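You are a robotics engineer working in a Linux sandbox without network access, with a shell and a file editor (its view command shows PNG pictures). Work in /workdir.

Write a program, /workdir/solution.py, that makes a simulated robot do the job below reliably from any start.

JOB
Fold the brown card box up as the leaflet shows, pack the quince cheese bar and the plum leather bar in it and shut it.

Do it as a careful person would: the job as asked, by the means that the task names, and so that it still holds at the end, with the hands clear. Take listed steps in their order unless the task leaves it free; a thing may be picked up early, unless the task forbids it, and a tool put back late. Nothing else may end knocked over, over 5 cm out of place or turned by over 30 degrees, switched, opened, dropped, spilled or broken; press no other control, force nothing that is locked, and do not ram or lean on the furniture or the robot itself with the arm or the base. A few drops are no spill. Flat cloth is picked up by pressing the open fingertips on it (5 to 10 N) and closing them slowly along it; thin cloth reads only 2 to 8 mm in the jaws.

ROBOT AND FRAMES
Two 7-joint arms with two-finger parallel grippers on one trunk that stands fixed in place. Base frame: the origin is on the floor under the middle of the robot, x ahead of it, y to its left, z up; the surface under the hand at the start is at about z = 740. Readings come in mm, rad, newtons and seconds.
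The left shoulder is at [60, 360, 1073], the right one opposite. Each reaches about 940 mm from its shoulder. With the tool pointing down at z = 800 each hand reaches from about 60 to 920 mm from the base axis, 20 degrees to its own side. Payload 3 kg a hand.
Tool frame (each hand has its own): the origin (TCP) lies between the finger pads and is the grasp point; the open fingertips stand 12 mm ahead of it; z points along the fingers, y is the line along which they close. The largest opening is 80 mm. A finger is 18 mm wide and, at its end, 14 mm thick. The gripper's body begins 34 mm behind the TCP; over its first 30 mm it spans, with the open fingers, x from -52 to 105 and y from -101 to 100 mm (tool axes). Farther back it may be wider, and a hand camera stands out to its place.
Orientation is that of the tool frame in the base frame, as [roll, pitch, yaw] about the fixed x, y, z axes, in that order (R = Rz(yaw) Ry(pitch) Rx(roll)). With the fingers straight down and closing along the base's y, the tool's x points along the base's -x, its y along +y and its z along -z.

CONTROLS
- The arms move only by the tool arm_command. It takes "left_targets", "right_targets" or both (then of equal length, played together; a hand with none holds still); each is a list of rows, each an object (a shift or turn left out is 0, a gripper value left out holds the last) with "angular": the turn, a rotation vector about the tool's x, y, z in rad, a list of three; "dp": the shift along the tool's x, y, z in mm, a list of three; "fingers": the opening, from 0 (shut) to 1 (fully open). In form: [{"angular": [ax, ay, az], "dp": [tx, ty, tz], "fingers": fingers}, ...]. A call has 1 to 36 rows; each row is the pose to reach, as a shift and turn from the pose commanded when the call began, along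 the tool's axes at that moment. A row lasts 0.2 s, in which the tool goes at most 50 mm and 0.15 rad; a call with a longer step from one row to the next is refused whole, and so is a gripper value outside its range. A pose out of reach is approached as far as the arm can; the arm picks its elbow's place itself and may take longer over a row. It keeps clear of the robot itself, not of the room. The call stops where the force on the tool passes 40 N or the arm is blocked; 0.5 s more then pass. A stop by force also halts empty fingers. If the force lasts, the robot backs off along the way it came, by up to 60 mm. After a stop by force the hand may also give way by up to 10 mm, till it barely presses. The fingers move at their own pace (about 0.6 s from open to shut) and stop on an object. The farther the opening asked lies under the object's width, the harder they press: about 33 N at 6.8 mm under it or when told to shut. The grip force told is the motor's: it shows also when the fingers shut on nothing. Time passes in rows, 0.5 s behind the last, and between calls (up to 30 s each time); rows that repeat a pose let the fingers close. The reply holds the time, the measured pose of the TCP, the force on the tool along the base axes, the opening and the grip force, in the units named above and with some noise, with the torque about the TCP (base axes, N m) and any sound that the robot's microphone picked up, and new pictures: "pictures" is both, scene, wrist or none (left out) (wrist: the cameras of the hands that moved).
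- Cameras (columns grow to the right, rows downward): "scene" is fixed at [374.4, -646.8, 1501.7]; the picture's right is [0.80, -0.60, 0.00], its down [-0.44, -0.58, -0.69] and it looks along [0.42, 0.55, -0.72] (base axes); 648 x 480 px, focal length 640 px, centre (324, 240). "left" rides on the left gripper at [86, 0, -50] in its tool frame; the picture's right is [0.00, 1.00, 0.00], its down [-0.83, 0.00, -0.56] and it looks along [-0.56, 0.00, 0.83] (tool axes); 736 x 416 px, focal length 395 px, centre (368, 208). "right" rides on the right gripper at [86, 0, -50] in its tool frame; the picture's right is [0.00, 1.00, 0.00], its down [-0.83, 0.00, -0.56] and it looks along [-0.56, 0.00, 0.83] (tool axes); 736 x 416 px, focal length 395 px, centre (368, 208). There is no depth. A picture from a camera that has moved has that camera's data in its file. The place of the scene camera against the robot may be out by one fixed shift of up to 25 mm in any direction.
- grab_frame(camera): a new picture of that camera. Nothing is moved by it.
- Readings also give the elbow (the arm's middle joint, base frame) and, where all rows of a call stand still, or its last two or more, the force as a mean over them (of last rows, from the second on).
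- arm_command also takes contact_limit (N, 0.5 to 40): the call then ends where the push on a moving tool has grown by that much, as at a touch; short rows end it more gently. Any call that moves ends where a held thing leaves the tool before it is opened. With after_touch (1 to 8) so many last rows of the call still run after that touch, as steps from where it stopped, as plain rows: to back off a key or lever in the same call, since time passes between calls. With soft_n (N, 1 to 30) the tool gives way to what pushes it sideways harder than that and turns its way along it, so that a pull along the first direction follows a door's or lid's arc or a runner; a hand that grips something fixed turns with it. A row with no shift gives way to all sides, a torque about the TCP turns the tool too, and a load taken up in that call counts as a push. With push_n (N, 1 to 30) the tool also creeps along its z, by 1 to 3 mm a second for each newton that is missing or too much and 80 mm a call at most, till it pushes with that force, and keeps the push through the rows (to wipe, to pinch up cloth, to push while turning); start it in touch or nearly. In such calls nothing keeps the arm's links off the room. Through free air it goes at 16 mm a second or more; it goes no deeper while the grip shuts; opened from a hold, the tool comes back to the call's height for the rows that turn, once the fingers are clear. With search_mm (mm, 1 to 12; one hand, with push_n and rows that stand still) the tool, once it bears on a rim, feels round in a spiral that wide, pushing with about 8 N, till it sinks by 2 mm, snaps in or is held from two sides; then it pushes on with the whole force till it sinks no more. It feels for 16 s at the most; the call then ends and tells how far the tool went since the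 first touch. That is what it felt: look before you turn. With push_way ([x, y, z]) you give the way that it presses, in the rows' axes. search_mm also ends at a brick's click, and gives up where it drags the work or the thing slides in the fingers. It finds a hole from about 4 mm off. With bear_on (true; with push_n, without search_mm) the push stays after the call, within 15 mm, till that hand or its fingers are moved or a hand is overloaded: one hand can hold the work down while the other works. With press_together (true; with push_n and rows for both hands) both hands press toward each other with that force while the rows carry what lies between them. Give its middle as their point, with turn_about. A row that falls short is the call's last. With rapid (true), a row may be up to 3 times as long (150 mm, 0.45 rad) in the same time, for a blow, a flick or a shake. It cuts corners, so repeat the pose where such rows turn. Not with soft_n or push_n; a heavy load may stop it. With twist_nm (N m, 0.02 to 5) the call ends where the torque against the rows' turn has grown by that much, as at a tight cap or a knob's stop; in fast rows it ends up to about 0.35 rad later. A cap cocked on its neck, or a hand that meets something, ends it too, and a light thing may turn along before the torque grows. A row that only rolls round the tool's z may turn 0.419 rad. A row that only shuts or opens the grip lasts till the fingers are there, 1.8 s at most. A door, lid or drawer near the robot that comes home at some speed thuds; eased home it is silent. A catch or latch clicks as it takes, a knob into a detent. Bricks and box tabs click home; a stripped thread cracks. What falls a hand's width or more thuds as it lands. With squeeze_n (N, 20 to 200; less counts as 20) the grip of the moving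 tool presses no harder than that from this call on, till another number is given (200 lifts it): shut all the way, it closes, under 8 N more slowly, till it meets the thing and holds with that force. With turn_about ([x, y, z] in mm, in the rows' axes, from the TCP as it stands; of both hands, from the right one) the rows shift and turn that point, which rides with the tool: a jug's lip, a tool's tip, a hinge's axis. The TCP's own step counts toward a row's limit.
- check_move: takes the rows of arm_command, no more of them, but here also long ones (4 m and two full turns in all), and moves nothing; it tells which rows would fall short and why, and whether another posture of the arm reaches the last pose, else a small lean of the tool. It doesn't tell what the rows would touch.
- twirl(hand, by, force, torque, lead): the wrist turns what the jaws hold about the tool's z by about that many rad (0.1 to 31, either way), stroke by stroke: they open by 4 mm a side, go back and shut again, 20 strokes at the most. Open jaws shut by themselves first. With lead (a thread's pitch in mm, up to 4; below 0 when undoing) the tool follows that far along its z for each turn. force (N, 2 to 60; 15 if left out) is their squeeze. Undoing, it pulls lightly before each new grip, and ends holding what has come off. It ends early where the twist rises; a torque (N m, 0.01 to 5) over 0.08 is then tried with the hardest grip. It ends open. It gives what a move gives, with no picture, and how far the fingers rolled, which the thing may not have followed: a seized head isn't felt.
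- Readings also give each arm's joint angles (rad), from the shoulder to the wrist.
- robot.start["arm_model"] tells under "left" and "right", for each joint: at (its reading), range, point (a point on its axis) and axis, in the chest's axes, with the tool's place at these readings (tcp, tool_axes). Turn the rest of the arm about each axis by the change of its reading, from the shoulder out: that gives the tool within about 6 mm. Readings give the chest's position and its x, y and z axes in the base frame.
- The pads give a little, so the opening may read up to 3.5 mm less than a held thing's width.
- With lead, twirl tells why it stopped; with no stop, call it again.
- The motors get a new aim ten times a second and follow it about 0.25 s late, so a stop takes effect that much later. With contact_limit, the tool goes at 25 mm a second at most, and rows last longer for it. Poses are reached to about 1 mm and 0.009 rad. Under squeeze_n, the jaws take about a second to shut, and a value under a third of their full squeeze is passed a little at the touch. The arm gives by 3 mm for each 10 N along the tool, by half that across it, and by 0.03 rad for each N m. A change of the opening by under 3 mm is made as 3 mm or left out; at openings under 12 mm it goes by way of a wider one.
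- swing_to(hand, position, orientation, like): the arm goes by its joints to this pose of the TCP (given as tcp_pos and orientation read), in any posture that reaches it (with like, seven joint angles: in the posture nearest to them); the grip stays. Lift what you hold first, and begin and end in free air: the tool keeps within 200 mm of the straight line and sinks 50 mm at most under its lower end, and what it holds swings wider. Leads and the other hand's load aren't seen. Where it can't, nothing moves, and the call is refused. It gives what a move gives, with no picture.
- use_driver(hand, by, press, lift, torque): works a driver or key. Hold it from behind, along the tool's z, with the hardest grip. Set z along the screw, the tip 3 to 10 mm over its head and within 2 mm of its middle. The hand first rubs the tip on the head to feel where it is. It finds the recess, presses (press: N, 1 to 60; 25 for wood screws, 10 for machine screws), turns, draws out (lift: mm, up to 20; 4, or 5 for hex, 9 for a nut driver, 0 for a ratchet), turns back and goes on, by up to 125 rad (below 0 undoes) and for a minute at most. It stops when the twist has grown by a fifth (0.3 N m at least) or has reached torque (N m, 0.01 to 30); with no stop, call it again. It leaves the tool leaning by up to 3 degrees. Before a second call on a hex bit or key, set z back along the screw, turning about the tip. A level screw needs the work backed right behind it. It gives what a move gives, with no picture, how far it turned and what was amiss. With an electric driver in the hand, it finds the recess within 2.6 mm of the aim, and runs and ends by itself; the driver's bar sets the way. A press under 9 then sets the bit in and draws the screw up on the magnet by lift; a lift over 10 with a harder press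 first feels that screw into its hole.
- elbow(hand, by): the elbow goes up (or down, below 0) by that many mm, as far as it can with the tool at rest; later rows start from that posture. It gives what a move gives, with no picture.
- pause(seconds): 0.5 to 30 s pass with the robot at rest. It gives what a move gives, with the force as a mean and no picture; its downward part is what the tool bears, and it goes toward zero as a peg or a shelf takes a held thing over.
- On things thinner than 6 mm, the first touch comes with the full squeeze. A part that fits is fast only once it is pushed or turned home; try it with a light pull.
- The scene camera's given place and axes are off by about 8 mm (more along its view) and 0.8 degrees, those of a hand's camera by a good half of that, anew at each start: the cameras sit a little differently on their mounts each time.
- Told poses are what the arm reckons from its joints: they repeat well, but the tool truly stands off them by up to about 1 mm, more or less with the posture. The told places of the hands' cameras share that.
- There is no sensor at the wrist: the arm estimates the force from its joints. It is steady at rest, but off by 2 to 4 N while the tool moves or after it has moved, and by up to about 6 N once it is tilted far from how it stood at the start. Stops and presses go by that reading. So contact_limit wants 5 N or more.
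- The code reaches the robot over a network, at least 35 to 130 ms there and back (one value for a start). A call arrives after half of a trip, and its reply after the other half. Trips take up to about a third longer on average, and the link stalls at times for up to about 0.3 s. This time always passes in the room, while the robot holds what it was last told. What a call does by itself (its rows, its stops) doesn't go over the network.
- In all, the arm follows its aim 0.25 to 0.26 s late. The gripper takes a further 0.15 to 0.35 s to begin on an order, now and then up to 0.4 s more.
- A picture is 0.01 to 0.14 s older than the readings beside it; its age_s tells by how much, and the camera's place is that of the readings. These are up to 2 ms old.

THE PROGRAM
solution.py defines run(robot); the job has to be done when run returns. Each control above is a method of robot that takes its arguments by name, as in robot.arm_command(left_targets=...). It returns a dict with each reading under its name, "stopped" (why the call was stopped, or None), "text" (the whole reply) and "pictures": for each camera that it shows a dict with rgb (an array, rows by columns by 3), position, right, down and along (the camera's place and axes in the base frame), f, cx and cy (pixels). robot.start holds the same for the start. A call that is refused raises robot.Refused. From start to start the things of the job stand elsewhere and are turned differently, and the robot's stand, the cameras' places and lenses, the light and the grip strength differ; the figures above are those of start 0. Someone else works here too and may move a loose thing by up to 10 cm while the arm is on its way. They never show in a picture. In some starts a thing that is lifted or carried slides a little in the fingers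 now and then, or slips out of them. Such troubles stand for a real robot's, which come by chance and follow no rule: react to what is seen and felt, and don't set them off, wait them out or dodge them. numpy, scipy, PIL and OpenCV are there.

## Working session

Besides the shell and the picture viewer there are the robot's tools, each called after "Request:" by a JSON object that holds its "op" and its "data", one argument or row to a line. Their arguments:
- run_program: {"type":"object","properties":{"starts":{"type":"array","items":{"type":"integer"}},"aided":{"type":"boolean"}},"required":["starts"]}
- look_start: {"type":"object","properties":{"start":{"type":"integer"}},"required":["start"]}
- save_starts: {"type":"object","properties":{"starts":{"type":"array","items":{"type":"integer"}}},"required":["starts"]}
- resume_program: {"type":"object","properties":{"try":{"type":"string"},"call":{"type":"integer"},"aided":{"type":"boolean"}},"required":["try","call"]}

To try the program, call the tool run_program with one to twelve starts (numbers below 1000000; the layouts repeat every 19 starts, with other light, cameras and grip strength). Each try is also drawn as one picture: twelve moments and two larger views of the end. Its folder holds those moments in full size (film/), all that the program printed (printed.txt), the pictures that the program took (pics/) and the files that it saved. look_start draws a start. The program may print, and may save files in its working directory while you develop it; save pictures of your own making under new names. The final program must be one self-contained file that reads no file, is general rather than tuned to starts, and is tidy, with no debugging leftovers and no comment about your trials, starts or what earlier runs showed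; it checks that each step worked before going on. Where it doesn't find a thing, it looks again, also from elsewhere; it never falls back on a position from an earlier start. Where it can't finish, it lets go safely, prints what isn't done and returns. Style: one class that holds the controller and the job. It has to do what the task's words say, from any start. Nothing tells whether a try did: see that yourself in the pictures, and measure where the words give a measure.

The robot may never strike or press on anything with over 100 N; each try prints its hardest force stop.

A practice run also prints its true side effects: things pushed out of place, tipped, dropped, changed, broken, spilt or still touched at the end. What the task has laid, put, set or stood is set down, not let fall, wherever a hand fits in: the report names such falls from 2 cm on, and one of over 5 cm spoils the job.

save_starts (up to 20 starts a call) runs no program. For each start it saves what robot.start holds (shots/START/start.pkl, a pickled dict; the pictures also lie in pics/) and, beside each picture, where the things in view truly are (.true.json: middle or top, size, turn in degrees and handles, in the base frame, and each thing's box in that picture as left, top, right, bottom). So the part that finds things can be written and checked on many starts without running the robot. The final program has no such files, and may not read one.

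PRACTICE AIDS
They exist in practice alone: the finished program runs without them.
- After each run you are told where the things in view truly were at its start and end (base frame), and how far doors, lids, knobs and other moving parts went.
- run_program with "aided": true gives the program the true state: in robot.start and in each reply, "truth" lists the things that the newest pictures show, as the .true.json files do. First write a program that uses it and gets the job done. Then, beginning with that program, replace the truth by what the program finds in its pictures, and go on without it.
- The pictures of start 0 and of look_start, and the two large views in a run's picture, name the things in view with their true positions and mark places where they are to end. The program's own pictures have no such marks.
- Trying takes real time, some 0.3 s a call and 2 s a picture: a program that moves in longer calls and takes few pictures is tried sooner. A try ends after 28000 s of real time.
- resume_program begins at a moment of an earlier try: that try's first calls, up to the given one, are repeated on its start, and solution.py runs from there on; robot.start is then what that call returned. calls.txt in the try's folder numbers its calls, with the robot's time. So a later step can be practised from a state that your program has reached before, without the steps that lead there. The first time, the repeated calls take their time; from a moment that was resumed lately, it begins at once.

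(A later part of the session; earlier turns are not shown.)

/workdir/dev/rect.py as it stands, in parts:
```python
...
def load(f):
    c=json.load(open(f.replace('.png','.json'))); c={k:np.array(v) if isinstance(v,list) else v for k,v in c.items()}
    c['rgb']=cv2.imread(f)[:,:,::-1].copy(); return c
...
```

```bash
cd /workdir && for s in 9 3 13 14; do echo == $s; awk '/front wall raised/{f=1} f' runs/041_start$s/trace.txt | awk '/lid lie flat/{exit} {print}' | grep -v "look " | sed -E 's/ (e[-+][-+]|s[-+])=[0-9-]+//g' | cut -c1-130 | sed -n '9,60p'; done
```

```text
== 9
    c185 t376 r[589, -133, 798] o42.9 F[-1, -4, 3] front=91 top=76 inner=10 box[592.0, -55.0, 741.0, 0.0]
    c186 t378 r[589, -131, 768] o32.7 F[0, 2, 5] front=90 top=98 inner=52 box[592.0, -56.0, 741.0, 0.0]
    c187 t380 r[588, -135, 767] o22.0 F[-1, 7, 3] front=89 top=94 inner=66 box[591.0, -58.0, 741.0, 0.0]
    c188 t381 r[588, -140, 768] o9.1 F[-1, 0, 4] front=90 top=72 inner=109 box[592.0, -57.0, 741.0, 0.0]
    c189 t382 r[588, -140, 768] o9.1 F[-4, 7, 12] front=90 top=72 inner=108 box[592.0, -57.0, 741.0, 0.0]
    c190 t383 r[588, -144, 766] o40.3 F[0, 1, 0] front=90 top=74 inner=105 box[591.0, -57.0, 741.0, 0.0]
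    c191 t385 r[588, -144, 886] o40.3 F[-1, 0, -2] front=90 top=74 inner=105 box[591.0, -57.0, 741.0, 0.0]
    c192 t386 l[590, 30, 847] o59.7 F[0, 0, -4] front=90 top=75 inner=104 box[591.0, -57.0, 742.0, 0.0]
    c193 t390 l[538, 420, 1002] o79.6 F[0, 0, -1] front=90 top=75 inner=104 box[591.0, -57.0, 742.0, 0.0]
    c194 t393 r[589, -190, 970] o80.0 F[-1, 1, -2] front=90 top=75 inner=104 box[591.0, -57.0, 742.0, 0.0]
ok c195 t393 front wall locked | front=90 top=75 inner=104
    c196 t396 r[540, -420, 1000] o80.0 F[0, 0, 0] front=90 top=75 inner=104 box[591.0, -57.0, 742.0, 0.0]
    c197 t398 l[594, 189, 970] o79.6 F[0, 0, -2] front=90 top=75 inner=104 box[591.0, -57.0, 742.0, 0.0]
    c199 t402 l[590, -138, 777] o39.7 F[0, 0, 0] front=90 top=75 inner=104 box[591.0, -57.0, 742.0, 0.0]
    c200 t403 l[590, -138, 777] o9.3 F[0, 0, -1] front=90 top=75 inner=105 box[591.0, -55.0, 742.0, 0.0]
    c201 t406 l[591, 73, 911] o9.3 F[1, 2, 0] back=90 front=90 top=76 inner=104 box[591.0, 36.0, 828.0, -1.0]
    c202 t408  back=90 front=90 top=76 inner=104 box[591.0, 36.0, 828.0, -1.0]
    c203 t411 l[591, -139, 779] o9.3 F[1, 0, 1] back=32 front=90 top=75 inner=105 box[592.0, -56.0, 742.0, 0.0]
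    c204 t414 l[590, -138, 837] o40.5 F[2, -1, -2] back=32 front=90 top=75 inner=104 box[591.0, -56.0, 741.0, 0.0]
    c205 t417 l[591, 190, 970] o80.0 F[1, -2, -2] back=32 front=90 top=75 inner=104 box[591.0, -56.0, 741.0, 0.0]
ok c206 t417 back wall raised | back=32
    c208 t420 r[589, -182, 969] o80.0 F[-3, 0, -1] back=32 front=90 top=75 inner=104 box[591.0, -56.0, 741.0, 0.0]
    c210 t422 r[589, -136, 812] o50.0 F[0, 0, -1] back=32 front=90 top=75 inner=104 box[591.0, -56.0, 741.0, 0.0]
  !! 211 heard: click, click
    c211 t424 r[589, -136, 804] o50.0 F[-5, 0, 11] back=32 front=90 top=80 inner=99 box[591.0, -56.0, 741.0, 0.0]
    c212 t430 l[592, 106, 840] o50.0 F[1, 1, -2] back=32 front=90 top=80 inner=98 box[592.0, -56.0, 741.0, 0.0]
    c213 t434 l[592, 133, 757] o50.0 F[0, -1, -2] back=2 lid=-2 front=90 top=80 inner=98 box[592.0, -56.0, 741.0, 0.0]
    c214 t435 l[592, 133, 755] o50.0 F[-2, 1, 6] front=90 top=80 inner=98 box[592.0, -56.0, 741.0, 0.0]
    c215 t439  front=90 top=80 inner=98 box[592.0, -56.0, 741.0, 0.0]
    c216 t440 l[592, 134, 882] o50.0 F[1, -1, -2] front=90 top=81 inner=98 box[592.0, -56.0, 741.0, 0.0]
    c217 t442 r[588, -136, 859] o50.0 F[0, 0, -2] front=90 top=81 inner=98 box[591.0, -56.0, 741.0, 0.0]
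    c218 t444 r[539, -420, 1000] o80.0 F[0, 1, -1] front=90 top=81 inner=98 box[591.0, -56.0, 741.0, 0.0]
    c219 t450 l[593, 190, 970] o80.0 F[1, -1, -1] front=90 top=81 inner=98 box[591.0, -56.0, 741.0, 0.0]
== 3
    c228 t429 r[584, -132, 800] o42.9 F[2, -5, 7] inner=15 top=69 front=90 box[589.0, -55.0, 741.0, -1.0]
    c229 t431 r[583, -130, 766] o33.1 F[0, 3, 5] inner=53 top=98 front=88 box[589.0, -55.0, 741.0, -1.0]
    c230 t432 r[583, -135, 766] o23.2 F[0, 5, 1] inner=63 top=96 front=89 box[588.0, -59.0, 742.0, -1.0]
    c231 t432 r[583, -137, 767] o19.8 F[-1, 1, 3] inner=78 top=86 front=89 box[588.0, -59.0, 743.0, -1.0]
    c232 t434 r[583, -141, 766] o13.3 F[2, 2, 0] inner=100 top=72 front=89 box[588.0, -59.0, 742.0, -1.0]
    c233 t434 r[583, -142, 766] o11.8 F[1, 6, -2] inner=107 top=70 front=90 box[588.0, -59.0, 741.0, -1.0]
    c234 t435 r[582, -144, 766] o12.2 F[1, 4, -2] inner=110 top=70 front=90 box[588.0, -60.0, 741.0, -1.0]
    c235 t437 r[583, -144, 766] o10.3 F[2, 2, 0] inner=109 top=71 front=90 box[588.0, -61.0, 741.0, -1.0]
    c236 t438 r[583, -145, 766] o9.1 F[-1, -3, 0] inner=109 top=71 front=90 box[588.0, -61.0, 742.0, -1.0]
    c237 t439 r[583, -144, 766] o9.1 F[-4, -4, 9] inner=109 top=71 front=90 box[588.0, -61.0, 741.0, -1.0]
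    c238 t440 r[583, -144, 766] o40.3 F[1, 0, -1] inner=108 top=71 front=90 box[588.0, -61.0, 741.0, -1.0]
    c239 t441 r[582, -144, 886] o40.3 F[0, 0, -1] inner=108 top=71 front=90 box[588.0, -61.0, 741.0, -1.0]
    c240 t443 l[590, 30, 846] o59.7 F[1, 0, -1] inner=108 top=71 front=90 box[588.0, -62.0, 741.0, -1.0]
    c241 t446 l[540, 420, 998] o79.8 F[-1, 1, 1] inner=108 top=71 front=90 box[588.0, -62.0, 741.0, -1.0]
    c242 t450 r[581, -190, 970] o80.2 F[1, 0, 0] inner=108 top=71 front=90 box[588.0, -62.0, 741.0, -1.0]
ok c243 t450 front wall locked | front=90 top=71 inner=108
    c244 t452 r[540, -420, 1000] o80.2 F[1, 0, 0] inner=108 top=71 front=90 box[588.0, -62.0, 741.0, -1.0]
    c245 t455 l[592, 182, 969] o79.8 F[0, 2, 0] inner=108 top=71 front=90 box[588.0, -62.0, 741.0, -1.0]
    c247 t459 l[585, -143, 776] o39.9 F[0, 1, 0] inner=108 top=71 front=90 box[588.0, -62.0, 741.0, -1.0]
    c248 t460 l[585, -143, 776] o9.1 F[-1, 1, 0] inner=109 top=71 front=90 box[588.0, -60.0, 742.0, -1.0]
    c249 t463 l[590, 68, 912] o9.5 F[3, 0, 9] inner=106 top=74 front=90 back=89 box[590.0, 32.0, 828.0, -2.0]
    c250 t464  inner=107 top=74 front=90 back=90 box[590.0, 32.0, 828.0, -2.0]
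    c251 t467 l[585, -143, 778] o9.1 F[-1, 2, 6] inner=108 top=72 front=90 back=32 box[589.0, -60.0, 742.0, -2.0]
    c252 t470 l[584, -142, 836] o40.3 F[0, 0, 1] inner=60 top=49 front=52 back=32 box[588.0, -67.0, 741.0, -2.0]
    c253 t473 l[593, 185, 970] o80.2 F[0, 0, 1] inner=60 top=49 front=52 back=32 box[588.0, -67.0, 741.0, -2.0]
ok c254 t473 back wall raised | front=52 top=49 inner=60 back=32
    c256 t476 r[582, -195, 969] o80.2 F[-1, -1, 0] inner=60 top=49 front=52 back=32 box[588.0, -67.0, 741.0, -2.0]
     truth x=588 y=-67 yaw=178 front=52 top=49 inner=60 back=32
    c258 t478 r[585, -149, 813] o50.2 F[1, 0, 4] inner=61 top=48 front=52 back=32 box[588.0, -67.0, 741.0, -1.0]
    c259 t480 r[585, -148, 805] o50.2 F[-3, 2, 11] inner=72 top=49 front=52 back=31 box[588.0, -67.0, 741.0, -1.0]
    c260 t486 l[593, 92, 841] o50.2 F[0, 1, 1] inner=73 top=49 front=51 back=25 box[589.0, -67.0, 741.0, -1.0]
    c261 t490 l[594, 120, 757] o50.2 F[1, 1, 3] inner=73 top=49 lid=-2 front=51 box[589.0, -67.0, 741.0, -1.0]
    c262 t491 l[594, 120, 755] o50.2 F[-2, 3, 14] inner=73 top=49 front=51 box[589.0, -67.0, 741.0, -1.0]
    c263 t496  inner=73 top=50 front=51 box[589.0, -67.0, 741.0, -1.0]
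    c264 t497 l[594, 120, 881] o50.2 F[0, -1, 1] inner=73 top=50 front=51 box[589.0, -67.0, 741.0, -1.0]
    c265 t498 r[585, -150, 859] o50.2 F[0, 0, -2] inner=61 top=49 front=51 box[588.0, -68.0, 741.0, -1.0]
    c266 t501 r[540, -420, 1000] o80.2 F[0, 1, 0] inner=61 top=49 front=51 box[588.0, -68.0, 741.0, -1.0]
    c267 t506 l[596, 176, 970] o80.2 F[0, 1, 0] inner=61 top=49 front=51 box[588.0, -68.0, 741.0, -1.0]
== 13
    c176 t377 r[633, -130, 799] o43.3 F[2, -4, 3] front=91 top=76 inner=10 box[634.0, -56.0, 741.0, 0.0]
    c177 t379 r[633, -128, 766] o32.8 F[0, 2, 4] front=90 top=97 inner=50 box[634.0, -56.0, 741.0, 0.0]
    c178 t380 r[632, -135, 766] o22.5 F[1, 4, 1] front=89 top=95 inner=65 box[634.0, -58.0, 742.0, 0.0]
    c179 t381 r[632, -138, 767] o12.8 F[2, -2, 2] front=90 top=70 inner=104 box[634.0, -57.0, 742.0, 0.0]
    c180 t383 r[632, -139, 767] o9.4 F[-2, 0, 2] front=90 top=70 inner=110 box[634.0, -56.0, 741.0, 0.0]
    c181 t384 r[632, -140, 767] o10.5 F[1, 5, -1] front=90 top=69 inner=111 box[634.0, -57.0, 741.0, 0.0]
    c182 t384 r[632, -141, 767] o11.5 F[2, 5, -1] front=90 top=68 inner=112 box[634.0, -58.0, 741.0, 0.0]
    c183 t385 r[632, -142, 767] o10.1 F[1, 1, 3] front=90 top=71 inner=109 box[634.0, -59.0, 741.0, 0.0]
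    c184 t386 r[632, -142, 767] o9.2 F[0, 0, 2] front=90 top=71 inner=109 box[634.0, -59.0, 741.0, 0.0]
    c185 t387 r[632, -142, 767] o9.2 F[-3, -1, 11] front=90 top=72 inner=109 box[634.0, -59.0, 741.0, 0.0]
    c186 t388 r[632, -142, 766] o40.1 F[1, 0, 0] front=90 top=71 inner=108 box[634.0, -59.0, 742.0, 0.0]
    c187 t389 r[632, -142, 886] o40.1 F[1, -1, -1] front=90 top=71 inner=108 box[634.0, -59.0, 741.0, 0.0]
    c188 t390 l[632, 32, 846] o60.9 F[0, 1, 0] front=90 top=71 inner=108 box[634.0, -60.0, 741.0, 0.0]
    c189 t394 l[540, 420, 1001] o79.8 F[1, 1, -1] front=90 top=71 inner=108 box[634.0, -60.0, 741.0, 0.0]
    c190 t397 r[632, -188, 969] o80.0 F[1, 0, -1] front=90 top=71 inner=108 box[634.0, -60.0, 741.0, 0.0]
ok c191 t397 front wall locked | front=90 top=71 inner=108
    c192 t400 r[540, -421, 1000] o80.0 F[1, 0, 0] front=90 top=71 inner=108 box[634.0, -60.0, 741.0, 0.0]
    c193 t402 l[631, 184, 969] o79.8 F[1, 2, 0] front=90 top=71 inner=108 box[634.0, -60.0, 741.0, 0.0]
    c195 t406 l[632, -141, 776] o39.9 F[-1, 0, 0] front=90 top=71 inner=108 box[634.0, -60.0, 741.0, 0.0]
    c196 t407 l[632, -141, 775] o9.2 F[-1, 1, 1] front=90 top=70 inner=110 box[634.0, -58.0, 742.0, 0.0]
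    c197 t410 l[632, 69, 912] o9.2 F[-1, 3, 10] back=90 front=90 top=72 inner=108 box[633.0, 34.0, 828.0, 0.0]
    c198 t412  back=90 front=90 top=72 inner=108 box[633.0, 34.0, 828.0, 0.0]
    c199 t415 l[633, -142, 778] o9.2 F[-2, 1, 5] back=32 front=90 top=70 inner=110 box[634.0, -58.0, 742.0, 0.0]
    c200 t417 l[632, -141, 836] o40.3 F[0, 2, -1] back=31 front=71 top=50 inner=62 box[634.0, -70.0, 760.0, 0.0]
    c201 t421 l[631, 185, 970] o80.0 F[0, 1, 1] back=33 front=71 top=50 inner=61 box[633.0, -72.0, 741.0, 0.0]
ok c202 t421 back wall raised | front=71 top=50 inner=61 back=33
    c203 t422 l[632, 172, 970] o80.0 F[-2, 1, -1] back=33 front=71 top=50 inner=61 box[633.0, -72.0, 741.0, 0.0]
    c205 t425 r[631, -200, 970] o80.0 F[1, -2, -1] back=33 front=52 top=50 inner=61 box[633.0, -72.0, 741.0, 0.0]
     truth x=633 y=-72 yaw=-180 front=52 top=50 inner=61 back=33
    c207 t428 r[633, -154, 812] o50.0 F[1, -1, 4] back=33 front=52 top=50 inner=62 box[634.0, -72.0, 741.0, 0.0]
    c208 t430 r[634, -153, 804] o50.0 F[-2, 1, 14] back=31 front=52 top=50 inner=72 box[634.0, -72.0, 741.0, 0.0]
    c209 t436 l[633, 86, 843] o50.0 F[-1, 3, 1] back=28 front=52 top=50 inner=73 box[634.0, -72.0, 741.0, 0.0]
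    c210 t440 l[633, 115, 758] o50.0 F[0, 1, 0] back=2 lid=-2 front=52 top=49 inner=73 box[635.0, -72.0, 741.0, 0.0]
    c211 t441 l[632, 115, 755] o50.0 F[-4, 2, 8] front=52 top=49 inner=73 box[635.0, -72.0, 741.0, 0.0]
    c212 t445  front=52 top=49 inner=73 box[635.0, -72.0, 741.0, 0.0]
    c213 t447 l[633, 114, 883] o50.0 F[0, 2, 0] front=52 top=49 inner=73 box[635.0, -72.0, 741.0, 0.0]
    c214 t448 r[633, -156, 858] o50.0 F[0, 0, 0] front=51 top=49 inner=62 box[634.0, -73.0, 741.0, 0.0]
    c215 t451 r[540, -420, 999] o80.0 F[1, 1, -1] front=51 top=49 inner=62 box[634.0, -73.0, 741.0, 0.0]
    c216 t456 l[633, 172, 970] o80.0 F[1, 1, 0] front=51 top=49 inner=62 box[634.0, -73.0, 741.0, 0.0]
== 14
    c162 t342 r[586, -131, 799] o43.6 F[1, -4, 4] front=91 top=74 inner=11 box[587.0, -54.0, 741.0, 0.0]
    c163 t344 r[586, -130, 767] o33.0 F[1, -2, 3] front=90 top=98 inner=52 box[587.0, -54.0, 741.0, 0.0]
    c164 t345 r[586, -136, 766] o21.7 F[2, 1, 3] front=89 top=91 inner=70 box[586.0, -58.0, 742.0, 0.0]
    c165 t347 r[586, -140, 766] o9.2 F[-3, -6, 6] front=90 top=71 inner=109 box[586.0, -57.0, 741.0, 0.0]
    c166 t348 r[586, -140, 766] o9.2 F[-1, 2, 12] front=90 top=71 inner=109 box[586.0, -57.0, 741.0, 0.0]
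    c167 t349 r[586, -143, 766] o40.2 F[1, 0, 2] front=90 top=70 inner=109 box[586.0, -57.0, 741.0, 0.0]
    c168 t350 r[585, -143, 885] o40.2 F[1, 1, 1] front=90 top=70 inner=108 box[586.0, -57.0, 741.0, 0.0]
    c169 t352 l[585, 32, 847] o59.9 F[-1, -1, -3] front=90 top=70 inner=108 box[585.0, -57.0, 741.0, 0.0]
    c170 t355 l[540, 421, 999] o80.0 F[0, -2, -1] front=90 top=70 inner=108 box[585.0, -57.0, 741.0, 0.0]
    c171 t359 r[586, -188, 970] o80.0 F[0, -2, 1] front=90 top=70 inner=108 box[585.0, -57.0, 741.0, 0.0]
ok c172 t359 front wall locked | front=90 top=70 inner=108
    c173 t361 r[539, -421, 1000] o80.0 F[0, 1, -1] front=90 top=70 inner=108 box[585.0, -57.0, 741.0, 0.0]
    c174 t364 l[585, 185, 969] o80.0 F[-2, -2, -3] front=90 top=70 inner=108 box[585.0, -57.0, 741.0, 0.0]
    c176 t367 l[584, -139, 775] o39.9 F[-2, -2, -1] front=90 top=70 inner=108 box[585.0, -57.0, 741.0, 0.0]
    c177 t369 l[584, -139, 775] o9.2 F[-1, -2, -3] front=90 top=70 inner=110 box[585.0, -55.0, 742.0, 0.0]
    c178 t372 l[585, 71, 912] o9.4 F[-3, -4, 0] back=90 front=90 top=72 inner=108 box[585.0, 37.0, 828.0, -1.0]
    c179 t373  back=90 front=90 top=72 inner=108 box[585.0, 37.0, 828.0, -1.0]
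    c180 t376 l[584, -140, 777] o9.2 F[-3, -2, 4] back=32 front=90 top=70 inner=110 box[584.0, -57.0, 742.0, 0.0]
    c181 t379 l[584, -139, 836] o40.2 F[0, -2, -2] back=31 front=61 top=50 inner=62 box[584.0, -60.0, 757.0, 0.0]
    c182 t382 l[586, 188, 970] o80.0 F[-1, -2, -2] back=32 front=52 top=50 inner=62 box[584.0, -61.0, 741.0, 0.0]
ok c183 t382 back wall raised | front=52 top=50 inner=62 back=32
    c185 t386 r[582, -189, 969] o80.0 F[2, -2, -1] back=32 front=52 top=50 inner=62 box[584.0, -61.0, 741.0, 0.0]
     truth x=584 y=-61 yaw=-180 front=52 top=50 inner=62 back=32
    c187 t388 r[584, -145, 813] o50.1 F[0, -1, 1] back=32 front=52 top=50 inner=62 box[584.0, -61.0, 741.0, 0.0]
    c188 t390 r[584, -142, 804] o49.9 F[-4, 0, 10] back=30 front=53 top=50 inner=71 box[584.0, -61.0, 741.0, 0.0]
    c189 t396 l[584, 98, 842] o50.1 F[-1, -2, -1] back=25 front=54 top=50 inner=72 box[584.0, -62.0, 741.0, 0.0]
    c190 t399 l[584, 126, 757] o50.1 F[-1, -2, -1] back=2 front=54 top=50 inner=72 lid=-2 box[584.0, -62.0, 741.0, 0.0]
    c191 t401 l[584, 127, 755] o50.1 F[-4, 2, 7] front=54 top=50 inner=72 box[584.0, -62.0, 741.0, 0.0]
    c192 t405  front=54 top=50 inner=72 box[584.0, -62.0, 741.0, 0.0]
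    c193 t406 l[583, 126, 882] o50.1 F[-2, -3, -2] front=54 top=50 inner=72 box[584.0, -62.0, 741.0, 0.0]
    c194 t408 r[584, -145, 859] o50.1 F[1, -1, 1] front=52 top=50 inner=63 box[583.0, -63.0, 741.0, -1.0]
    c195 t410 r[540, -421, 1000] o80.0 F[2, -2, 1] front=52 top=50 inner=63 box[583.0, -63.0, 741.0, -1.0]
    c196 t416 l[584, 183, 971] o80.0 F[0, -1, -3] front=52 top=50 inner=63 box[583.0, -63.0, 741.0, -1.0]
```

```bash
cd /workdir && cat dev/lv.py; python3 dev/lv.py 041_9:262,324,338,355; awk '/box ready/{n++} n>=2' runs/041_start9/trace.txt | sed -E 's/ (e[-+][-+]|s[-+]|front|top|inner)=[0-9-]+//g' | cut -c1-150 | tail -52; python3 -c "
import pickle;L=pickle.load(open('runs/041_start9/log.pkl','rb'));print(L[-1]['reply'].keys())"
```

```text
"""offline access to the pictures of a run"""
import sys,json,pickle,glob,os; sys.path.insert(0,'/workdir/dev')
from rect import load
exec(''.join(open(f).read() for f in sorted(glob.glob('/workdir/src/[a-f]_*.py'))))
def entries(run):
    L=pickle.load(open(f'{run}/log.pkl','rb')); P=[(f,np.array(json.load(open(f))['position'])) for f in sorted(glob.glob(f'{run}/pics/*.json')) if not os.path.basename(f).startswith('000')]
    k=0
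    for e in L:
        while k<len(P) and (abs(P[k][1]-e['position']).max()>.2 or e['hand'] not in P[k][0]): k+=1
        if k==len(P): return
        e['file']=P[k][0].replace('.json','.png'); k+=1
        yield e
def setup(e):
    j=BoxPacker.__new__(BoxPacker); j.reply=e['reply']; j.state=dict(e['state']); j.card_warmth=e['warmth']; j.edge,j.table_end=e['edge']
    return j,j.prepared(e['hand'],load(e['file']))
def overlay(j,view,state):
    im=np.clip(view['rgb']*(0.5+0.5*view['seen'][...,None]),0,255).astype(np.uint8).copy()
    n,p,nr=j.contour(view,state)
    if len(n):
        px=j.project(view,carried(state,n,p),state); off=j.edge_offsets(view,px,nr,3)
        for q,o in zip(px,off): cv2.circle(im,(int(round(q[0])),int(round(q[1]))),1,(0,255,0) if abs(o)<1.5 else (255,0,0),-1)
    return im
if __name__=='__main__':
    ims=[]
    for a in sys.argv[1:]:
        run,ns=a.split(':'); E={e['n']:e for e in entries(glob.glob(f'/workdir/runs/{run.replace("_","_start")}')[0])}
        for n in ns.split(','):
            e=E[int(n)]; j,v=setup(e); im=overlay(j,v,e.get('result',e['state'])) if e['state'] else v['rgb'].astype(np.uint8)
            cv2.putText(im,f'{run}:{n}',(5,20),0,.6,(255,255,0),2); ims.append(im)
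    ims+=[ims[0]*0]*(len(ims)%2)
    cv2.imwrite('/workdir/pics/a.png',np.vstack([np.hstack(ims[k:k+2]) for k in range(0,len(ims),2)])[...,::-1])
    c310 t628 l[646, 77, 763] o54.7 F[2, 0, -2] w-=95 back=4 flap=46 w+=95 box[610.0, 82.0, 741.0, 180.0]
    c311 t628 l[645, 78, 843] o54.7 F[1, -1, -2] w-=95 back=4 flap=46 w+=95 box[610.0, 82.0, 741.0, 180.0]
  look 312 r t628 sh0.94 (89 83 -0.7)  err x0.7 y1.0 yaw-0.7
    c313 t632 l[600, 100, 950] o79.8 F[0, -2, -2] w-=95 back=4 flap=46 w+=95 box[610.0, 82.0, 741.0, 180.0]
  bar 314 p (648 77 89) misfit 0.6 err 2.1 1.3 -1.1
    c315 t634 r[540, -420, 1000] o80.0 F[0, 1, -1] w-=95 back=4 flap=46 w+=95 box[610.0, 82.0, 741.0, 180.0]
    c316 t637 l[613, 186, 1020] o79.8 F[1, -1, -2] w-=95 back=4 flap=46 w+=95 box[610.0, 82.0, 741.0, 180.0]
  look 317 l t637 sh0.92 (89 82 -0.7) lid=-1 back=4 err x1.0 y0.1 yaw-0.7 lid-0.6 back0.2
    c318 t640 l[518, 33, 778] o34.4 F[1, -1, -1] w-=95 back=4 flap=46 w+=95 box[610.0, 82.0, 741.0, 180.0]
    c319 t641 l[518, 33, 777] o2.9 F[1, -1, -2] w-=95 back=4 flap=46 w+=95 box[610.0, 81.0, 741.0, 180.0]
    c320 t643 l[520, 140, 778] o2.9 F[1, -1, -2] w-=95 back=4 flap=46 w+=95 box[612.0, 189.0, 742.0, 180.0]
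    c321 t644 l[520, 139, 778] o33.8 F[0, -1, -2] w-=95 back=4 flap=46 w+=95 box[612.0, 189.0, 741.0, -180.0]
    c322 t645 l[518, 140, 828] o33.8 F[2, 0, -2] w-=95 back=4 flap=46 w+=95 box[612.0, 189.0, 741.0, -180.0]
    c323 t648 l[612, 294, 1020] o80.0 F[0, -1, -2] w-=95 back=4 flap=46 w+=95 box[612.0, 189.0, 741.0, -180.0]
  look 324 l t648 sh0.95 (90 189 -0.2) lid=-2 back=5 err x0.0 y0.2 yaw-0.2 lid-0.8 back0.8
    c325 t652 l[579, -115, 781] o55.9 F[1, 0, 0] w-=95 back=4 flap=46 w+=95 box[612.0, 189.0, 741.0, -180.0]
    c326 t653 l[578, -115, 781] o2.9 F[1, 1, 0] w-=95 back=5 flap=70 w+=95 box[614.0, 188.0, 741.0, 180.0]
    c327 t658 l[581, 227, 927] o2.9 F[1, 1, -1] w-=95 back=90 lid=34 flap=52 w+=95 box[615.0, 199.0, 741.0, 179.0]
    c328 t660 r[612, -54, 969] o80.0 F[-2, 0, -1] w-=95 back=88 lid=36 flap=51 w+=95 box[615.0, 199.0, 741.0, 179.0]
  look 329 r t660 sh1.00 (93 203 -1.0)  err x-0.3 y4.0 yaw0.0 BAD
     truth x=615 y=199 back=88 lid=36 flap=51 w-=95 w+=95
    c330 t662 l[581, 248, 927] o39.7 F[3, 0, -4] w-=95 back=88 lid=12 flap=47 w+=95 box[615.0, 199.0, 741.0, 179.0]
    c331 t666 r[538, -420, 999] o80.0 F[-1, 1, -2] w-=95 back=32 lid=12 flap=47 w+=95 box[615.0, 199.0, 741.0, 179.0]
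    c332 t671 l[617, 303, 1020] o79.8 F[0, 0, -1] w-=95 back=32 lid=12 flap=47 w+=95 box[615.0, 199.0, 741.0, 179.0]
  look 333 l t671 sh0.99 (93 200 -1.1) lid=5 back=35 err x-0.3 y0.5 yaw-0.1 lid-7.5 back3.0 BAD
     truth x=615 y=199 back=32 lid=12 flap=47 w-=95 w+=95
    c334 t675 l[580, -41, 912] o55.9 F[0, 0, -1] w-=95 back=32 lid=12 flap=47 w+=95 box[615.0, 199.0, 741.0, 179.0]
    c335 t676 l[580, -41, 912] o2.9 F[0, 0, -1] w-=95 back=32 lid=13 flap=47 w+=95 box[615.0, 199.0, 741.0, 179.0]
    c336 t680 l[585, 236, 926] o2.9 F[2, 0, -3] w-=95 back=90 lid=34 flap=51 w+=95 box[616.0, 199.0, 741.0, 178.0]
    c337 t683 r[610, -44, 971] o80.0 F[-1, 0, -1] w-=95 back=90 lid=34 flap=50 w+=95 box[616.0, 199.0, 741.0, 179.0]
  look 338 r t683 sh0.99 (94 203 -1.8)  err x0.0 y4.3 yaw-0.8 BAD
     truth x=616 y=199 back=90 lid=34 flap=50 w-=95 w+=95
    c339 t688 r[646, 104, 840] o60.0 F[0, 0, -1] w-=95 back=90 lid=34 flap=50 w+=95 box[616.0, 200.0, 741.0, 179.0]
    c340 t689 l[588, 296, 932] o39.7 F[3, 0, -5] w-=95 back=90 lid=33 flap=47 w+=95 box[617.0, 200.0, 741.0, 179.0]
    c341 t693 r[646, 133, 807] o60.0 F[-2, -2, 1] w-=95 back=90 lid=71 flap=47 w+=95 box[617.0, 201.0, 741.0, 179.0]
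    c342 t699 l[618, 322, 823] o0.0 F[0, 0, -2] w-=95 back=90 lid=71 flap=47 w+=95 box[617.0, 201.0, 741.0, 179.0]
    c343 t701 l[617, 284, 807] o0.0 F[0, 4, -4] w-=95 back=90 lid=68 flap=101 w+=95 box[617.0, 201.0, 741.0, 179.0]
    c344 t702 r[646, 133, 808] o59.9 F[-6, -6, 7] w-=95 back=90 lid=68 flap=101 w+=95 box[618.0, 202.0, 741.0, 179.0]
    c345 t703 r[647, 134, 802] o60.0 F[-2, -2, 4] w-=95 back=89 lid=78 flap=107 w+=95 box[618.0, 202.0, 741.0, 179.0]
    c346 t704 r[647, 134, 798] o59.9 F[-2, -2, 3] w-=95 back=87 lid=84 flap=104 w+=95 box[618.0, 202.0, 741.0, 179.0]
    c347 t705 l[618, 311, 812] o0.0 F[0, -1, -4] w-=95 back=87 lid=85 flap=91 w+=95 box[618.0, 203.0, 741.0, 179.0]
    c348 t706 r[647, 135, 795] o60.2 F[1, 0, 3] w-=95 back=87 lid=88 flap=90 w+=95 box[618.0, 203.0, 741.0, 179.0]
    c349 t707 r[646, 136, 792] o60.4 F[0, -2, 4] w-=95 back=87 lid=90 flap=89 w+=95 box[618.0, 203.0, 741.0, 179.0]
    c350 t708 r[646, 136, 790] o60.4 F[2, 0, 4] w-=95 back=87 lid=93 flap=87 w+=95 box[618.0, 203.0, 741.0, 179.0]
    c351 t709 l[618, 350, 830] o0.0 F[1, -1, -3] w-=95 back=88 lid=94 flap=86 w+=95 box[618.0, 203.0, 741.0, 179.0]
    c352 t711 r[645, 36, 947] o60.0 F[-2, 1, -2] w-=94 back=88 lid=94 flap=86 w+=95 box[618.0, 203.0, 741.0, 179.0]
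    c353 t715 r[538, -420, 1000] o80.0 F[0, 2, 0] w-=94 back=88 lid=94 flap=86 w+=95 box[618.0, 203.0, 741.0, 179.0]
    c354 t717 l[617, 303, 1020] o80.0 F[1, 0, -1] w-=94 back=88 lid=94 flap=86 w+=95 box[618.0, 203.0, 741.0, 179.0]
  look 355 l t717 sh0.97 (96 203 -1.1) lid=85 back=89 err x-0.4 y0.4 yaw-0.1 lid-9.4 back1.5 BAD
     truth x=618 y=203 back=88 lid=94 flap=86 w-=94 w+=95
ok c355 t717 box shut | back=88 lid=94 flap=86
    c356 t719 l[541, 420, 1000] o80.0 F[0, -1, -2] w-=94 back=88 lid=94 flap=86 w+=95 box[618.0, 203.0, 741.0, 179.0]
dict_keys(['stopped', 'time_s', 'left_tcp_pos', 'left_orientation', 'left_ft_force', 'left_mean force', 'left_ft_torque', 'left_opening', 'left_finger_force', 'left_joint angles', 'left_elbow', 'right_tcp_pos', 'right_orientation', 'right_ft_force', 'right_mean force', 'right_ft_torque', 'right_opening', 'right_finger_force', 'right_joint angles', 'right_elbow', "left joints allow a turn about the tool's z of", 'chest position', 'chest axes', 'stops so far'])
```

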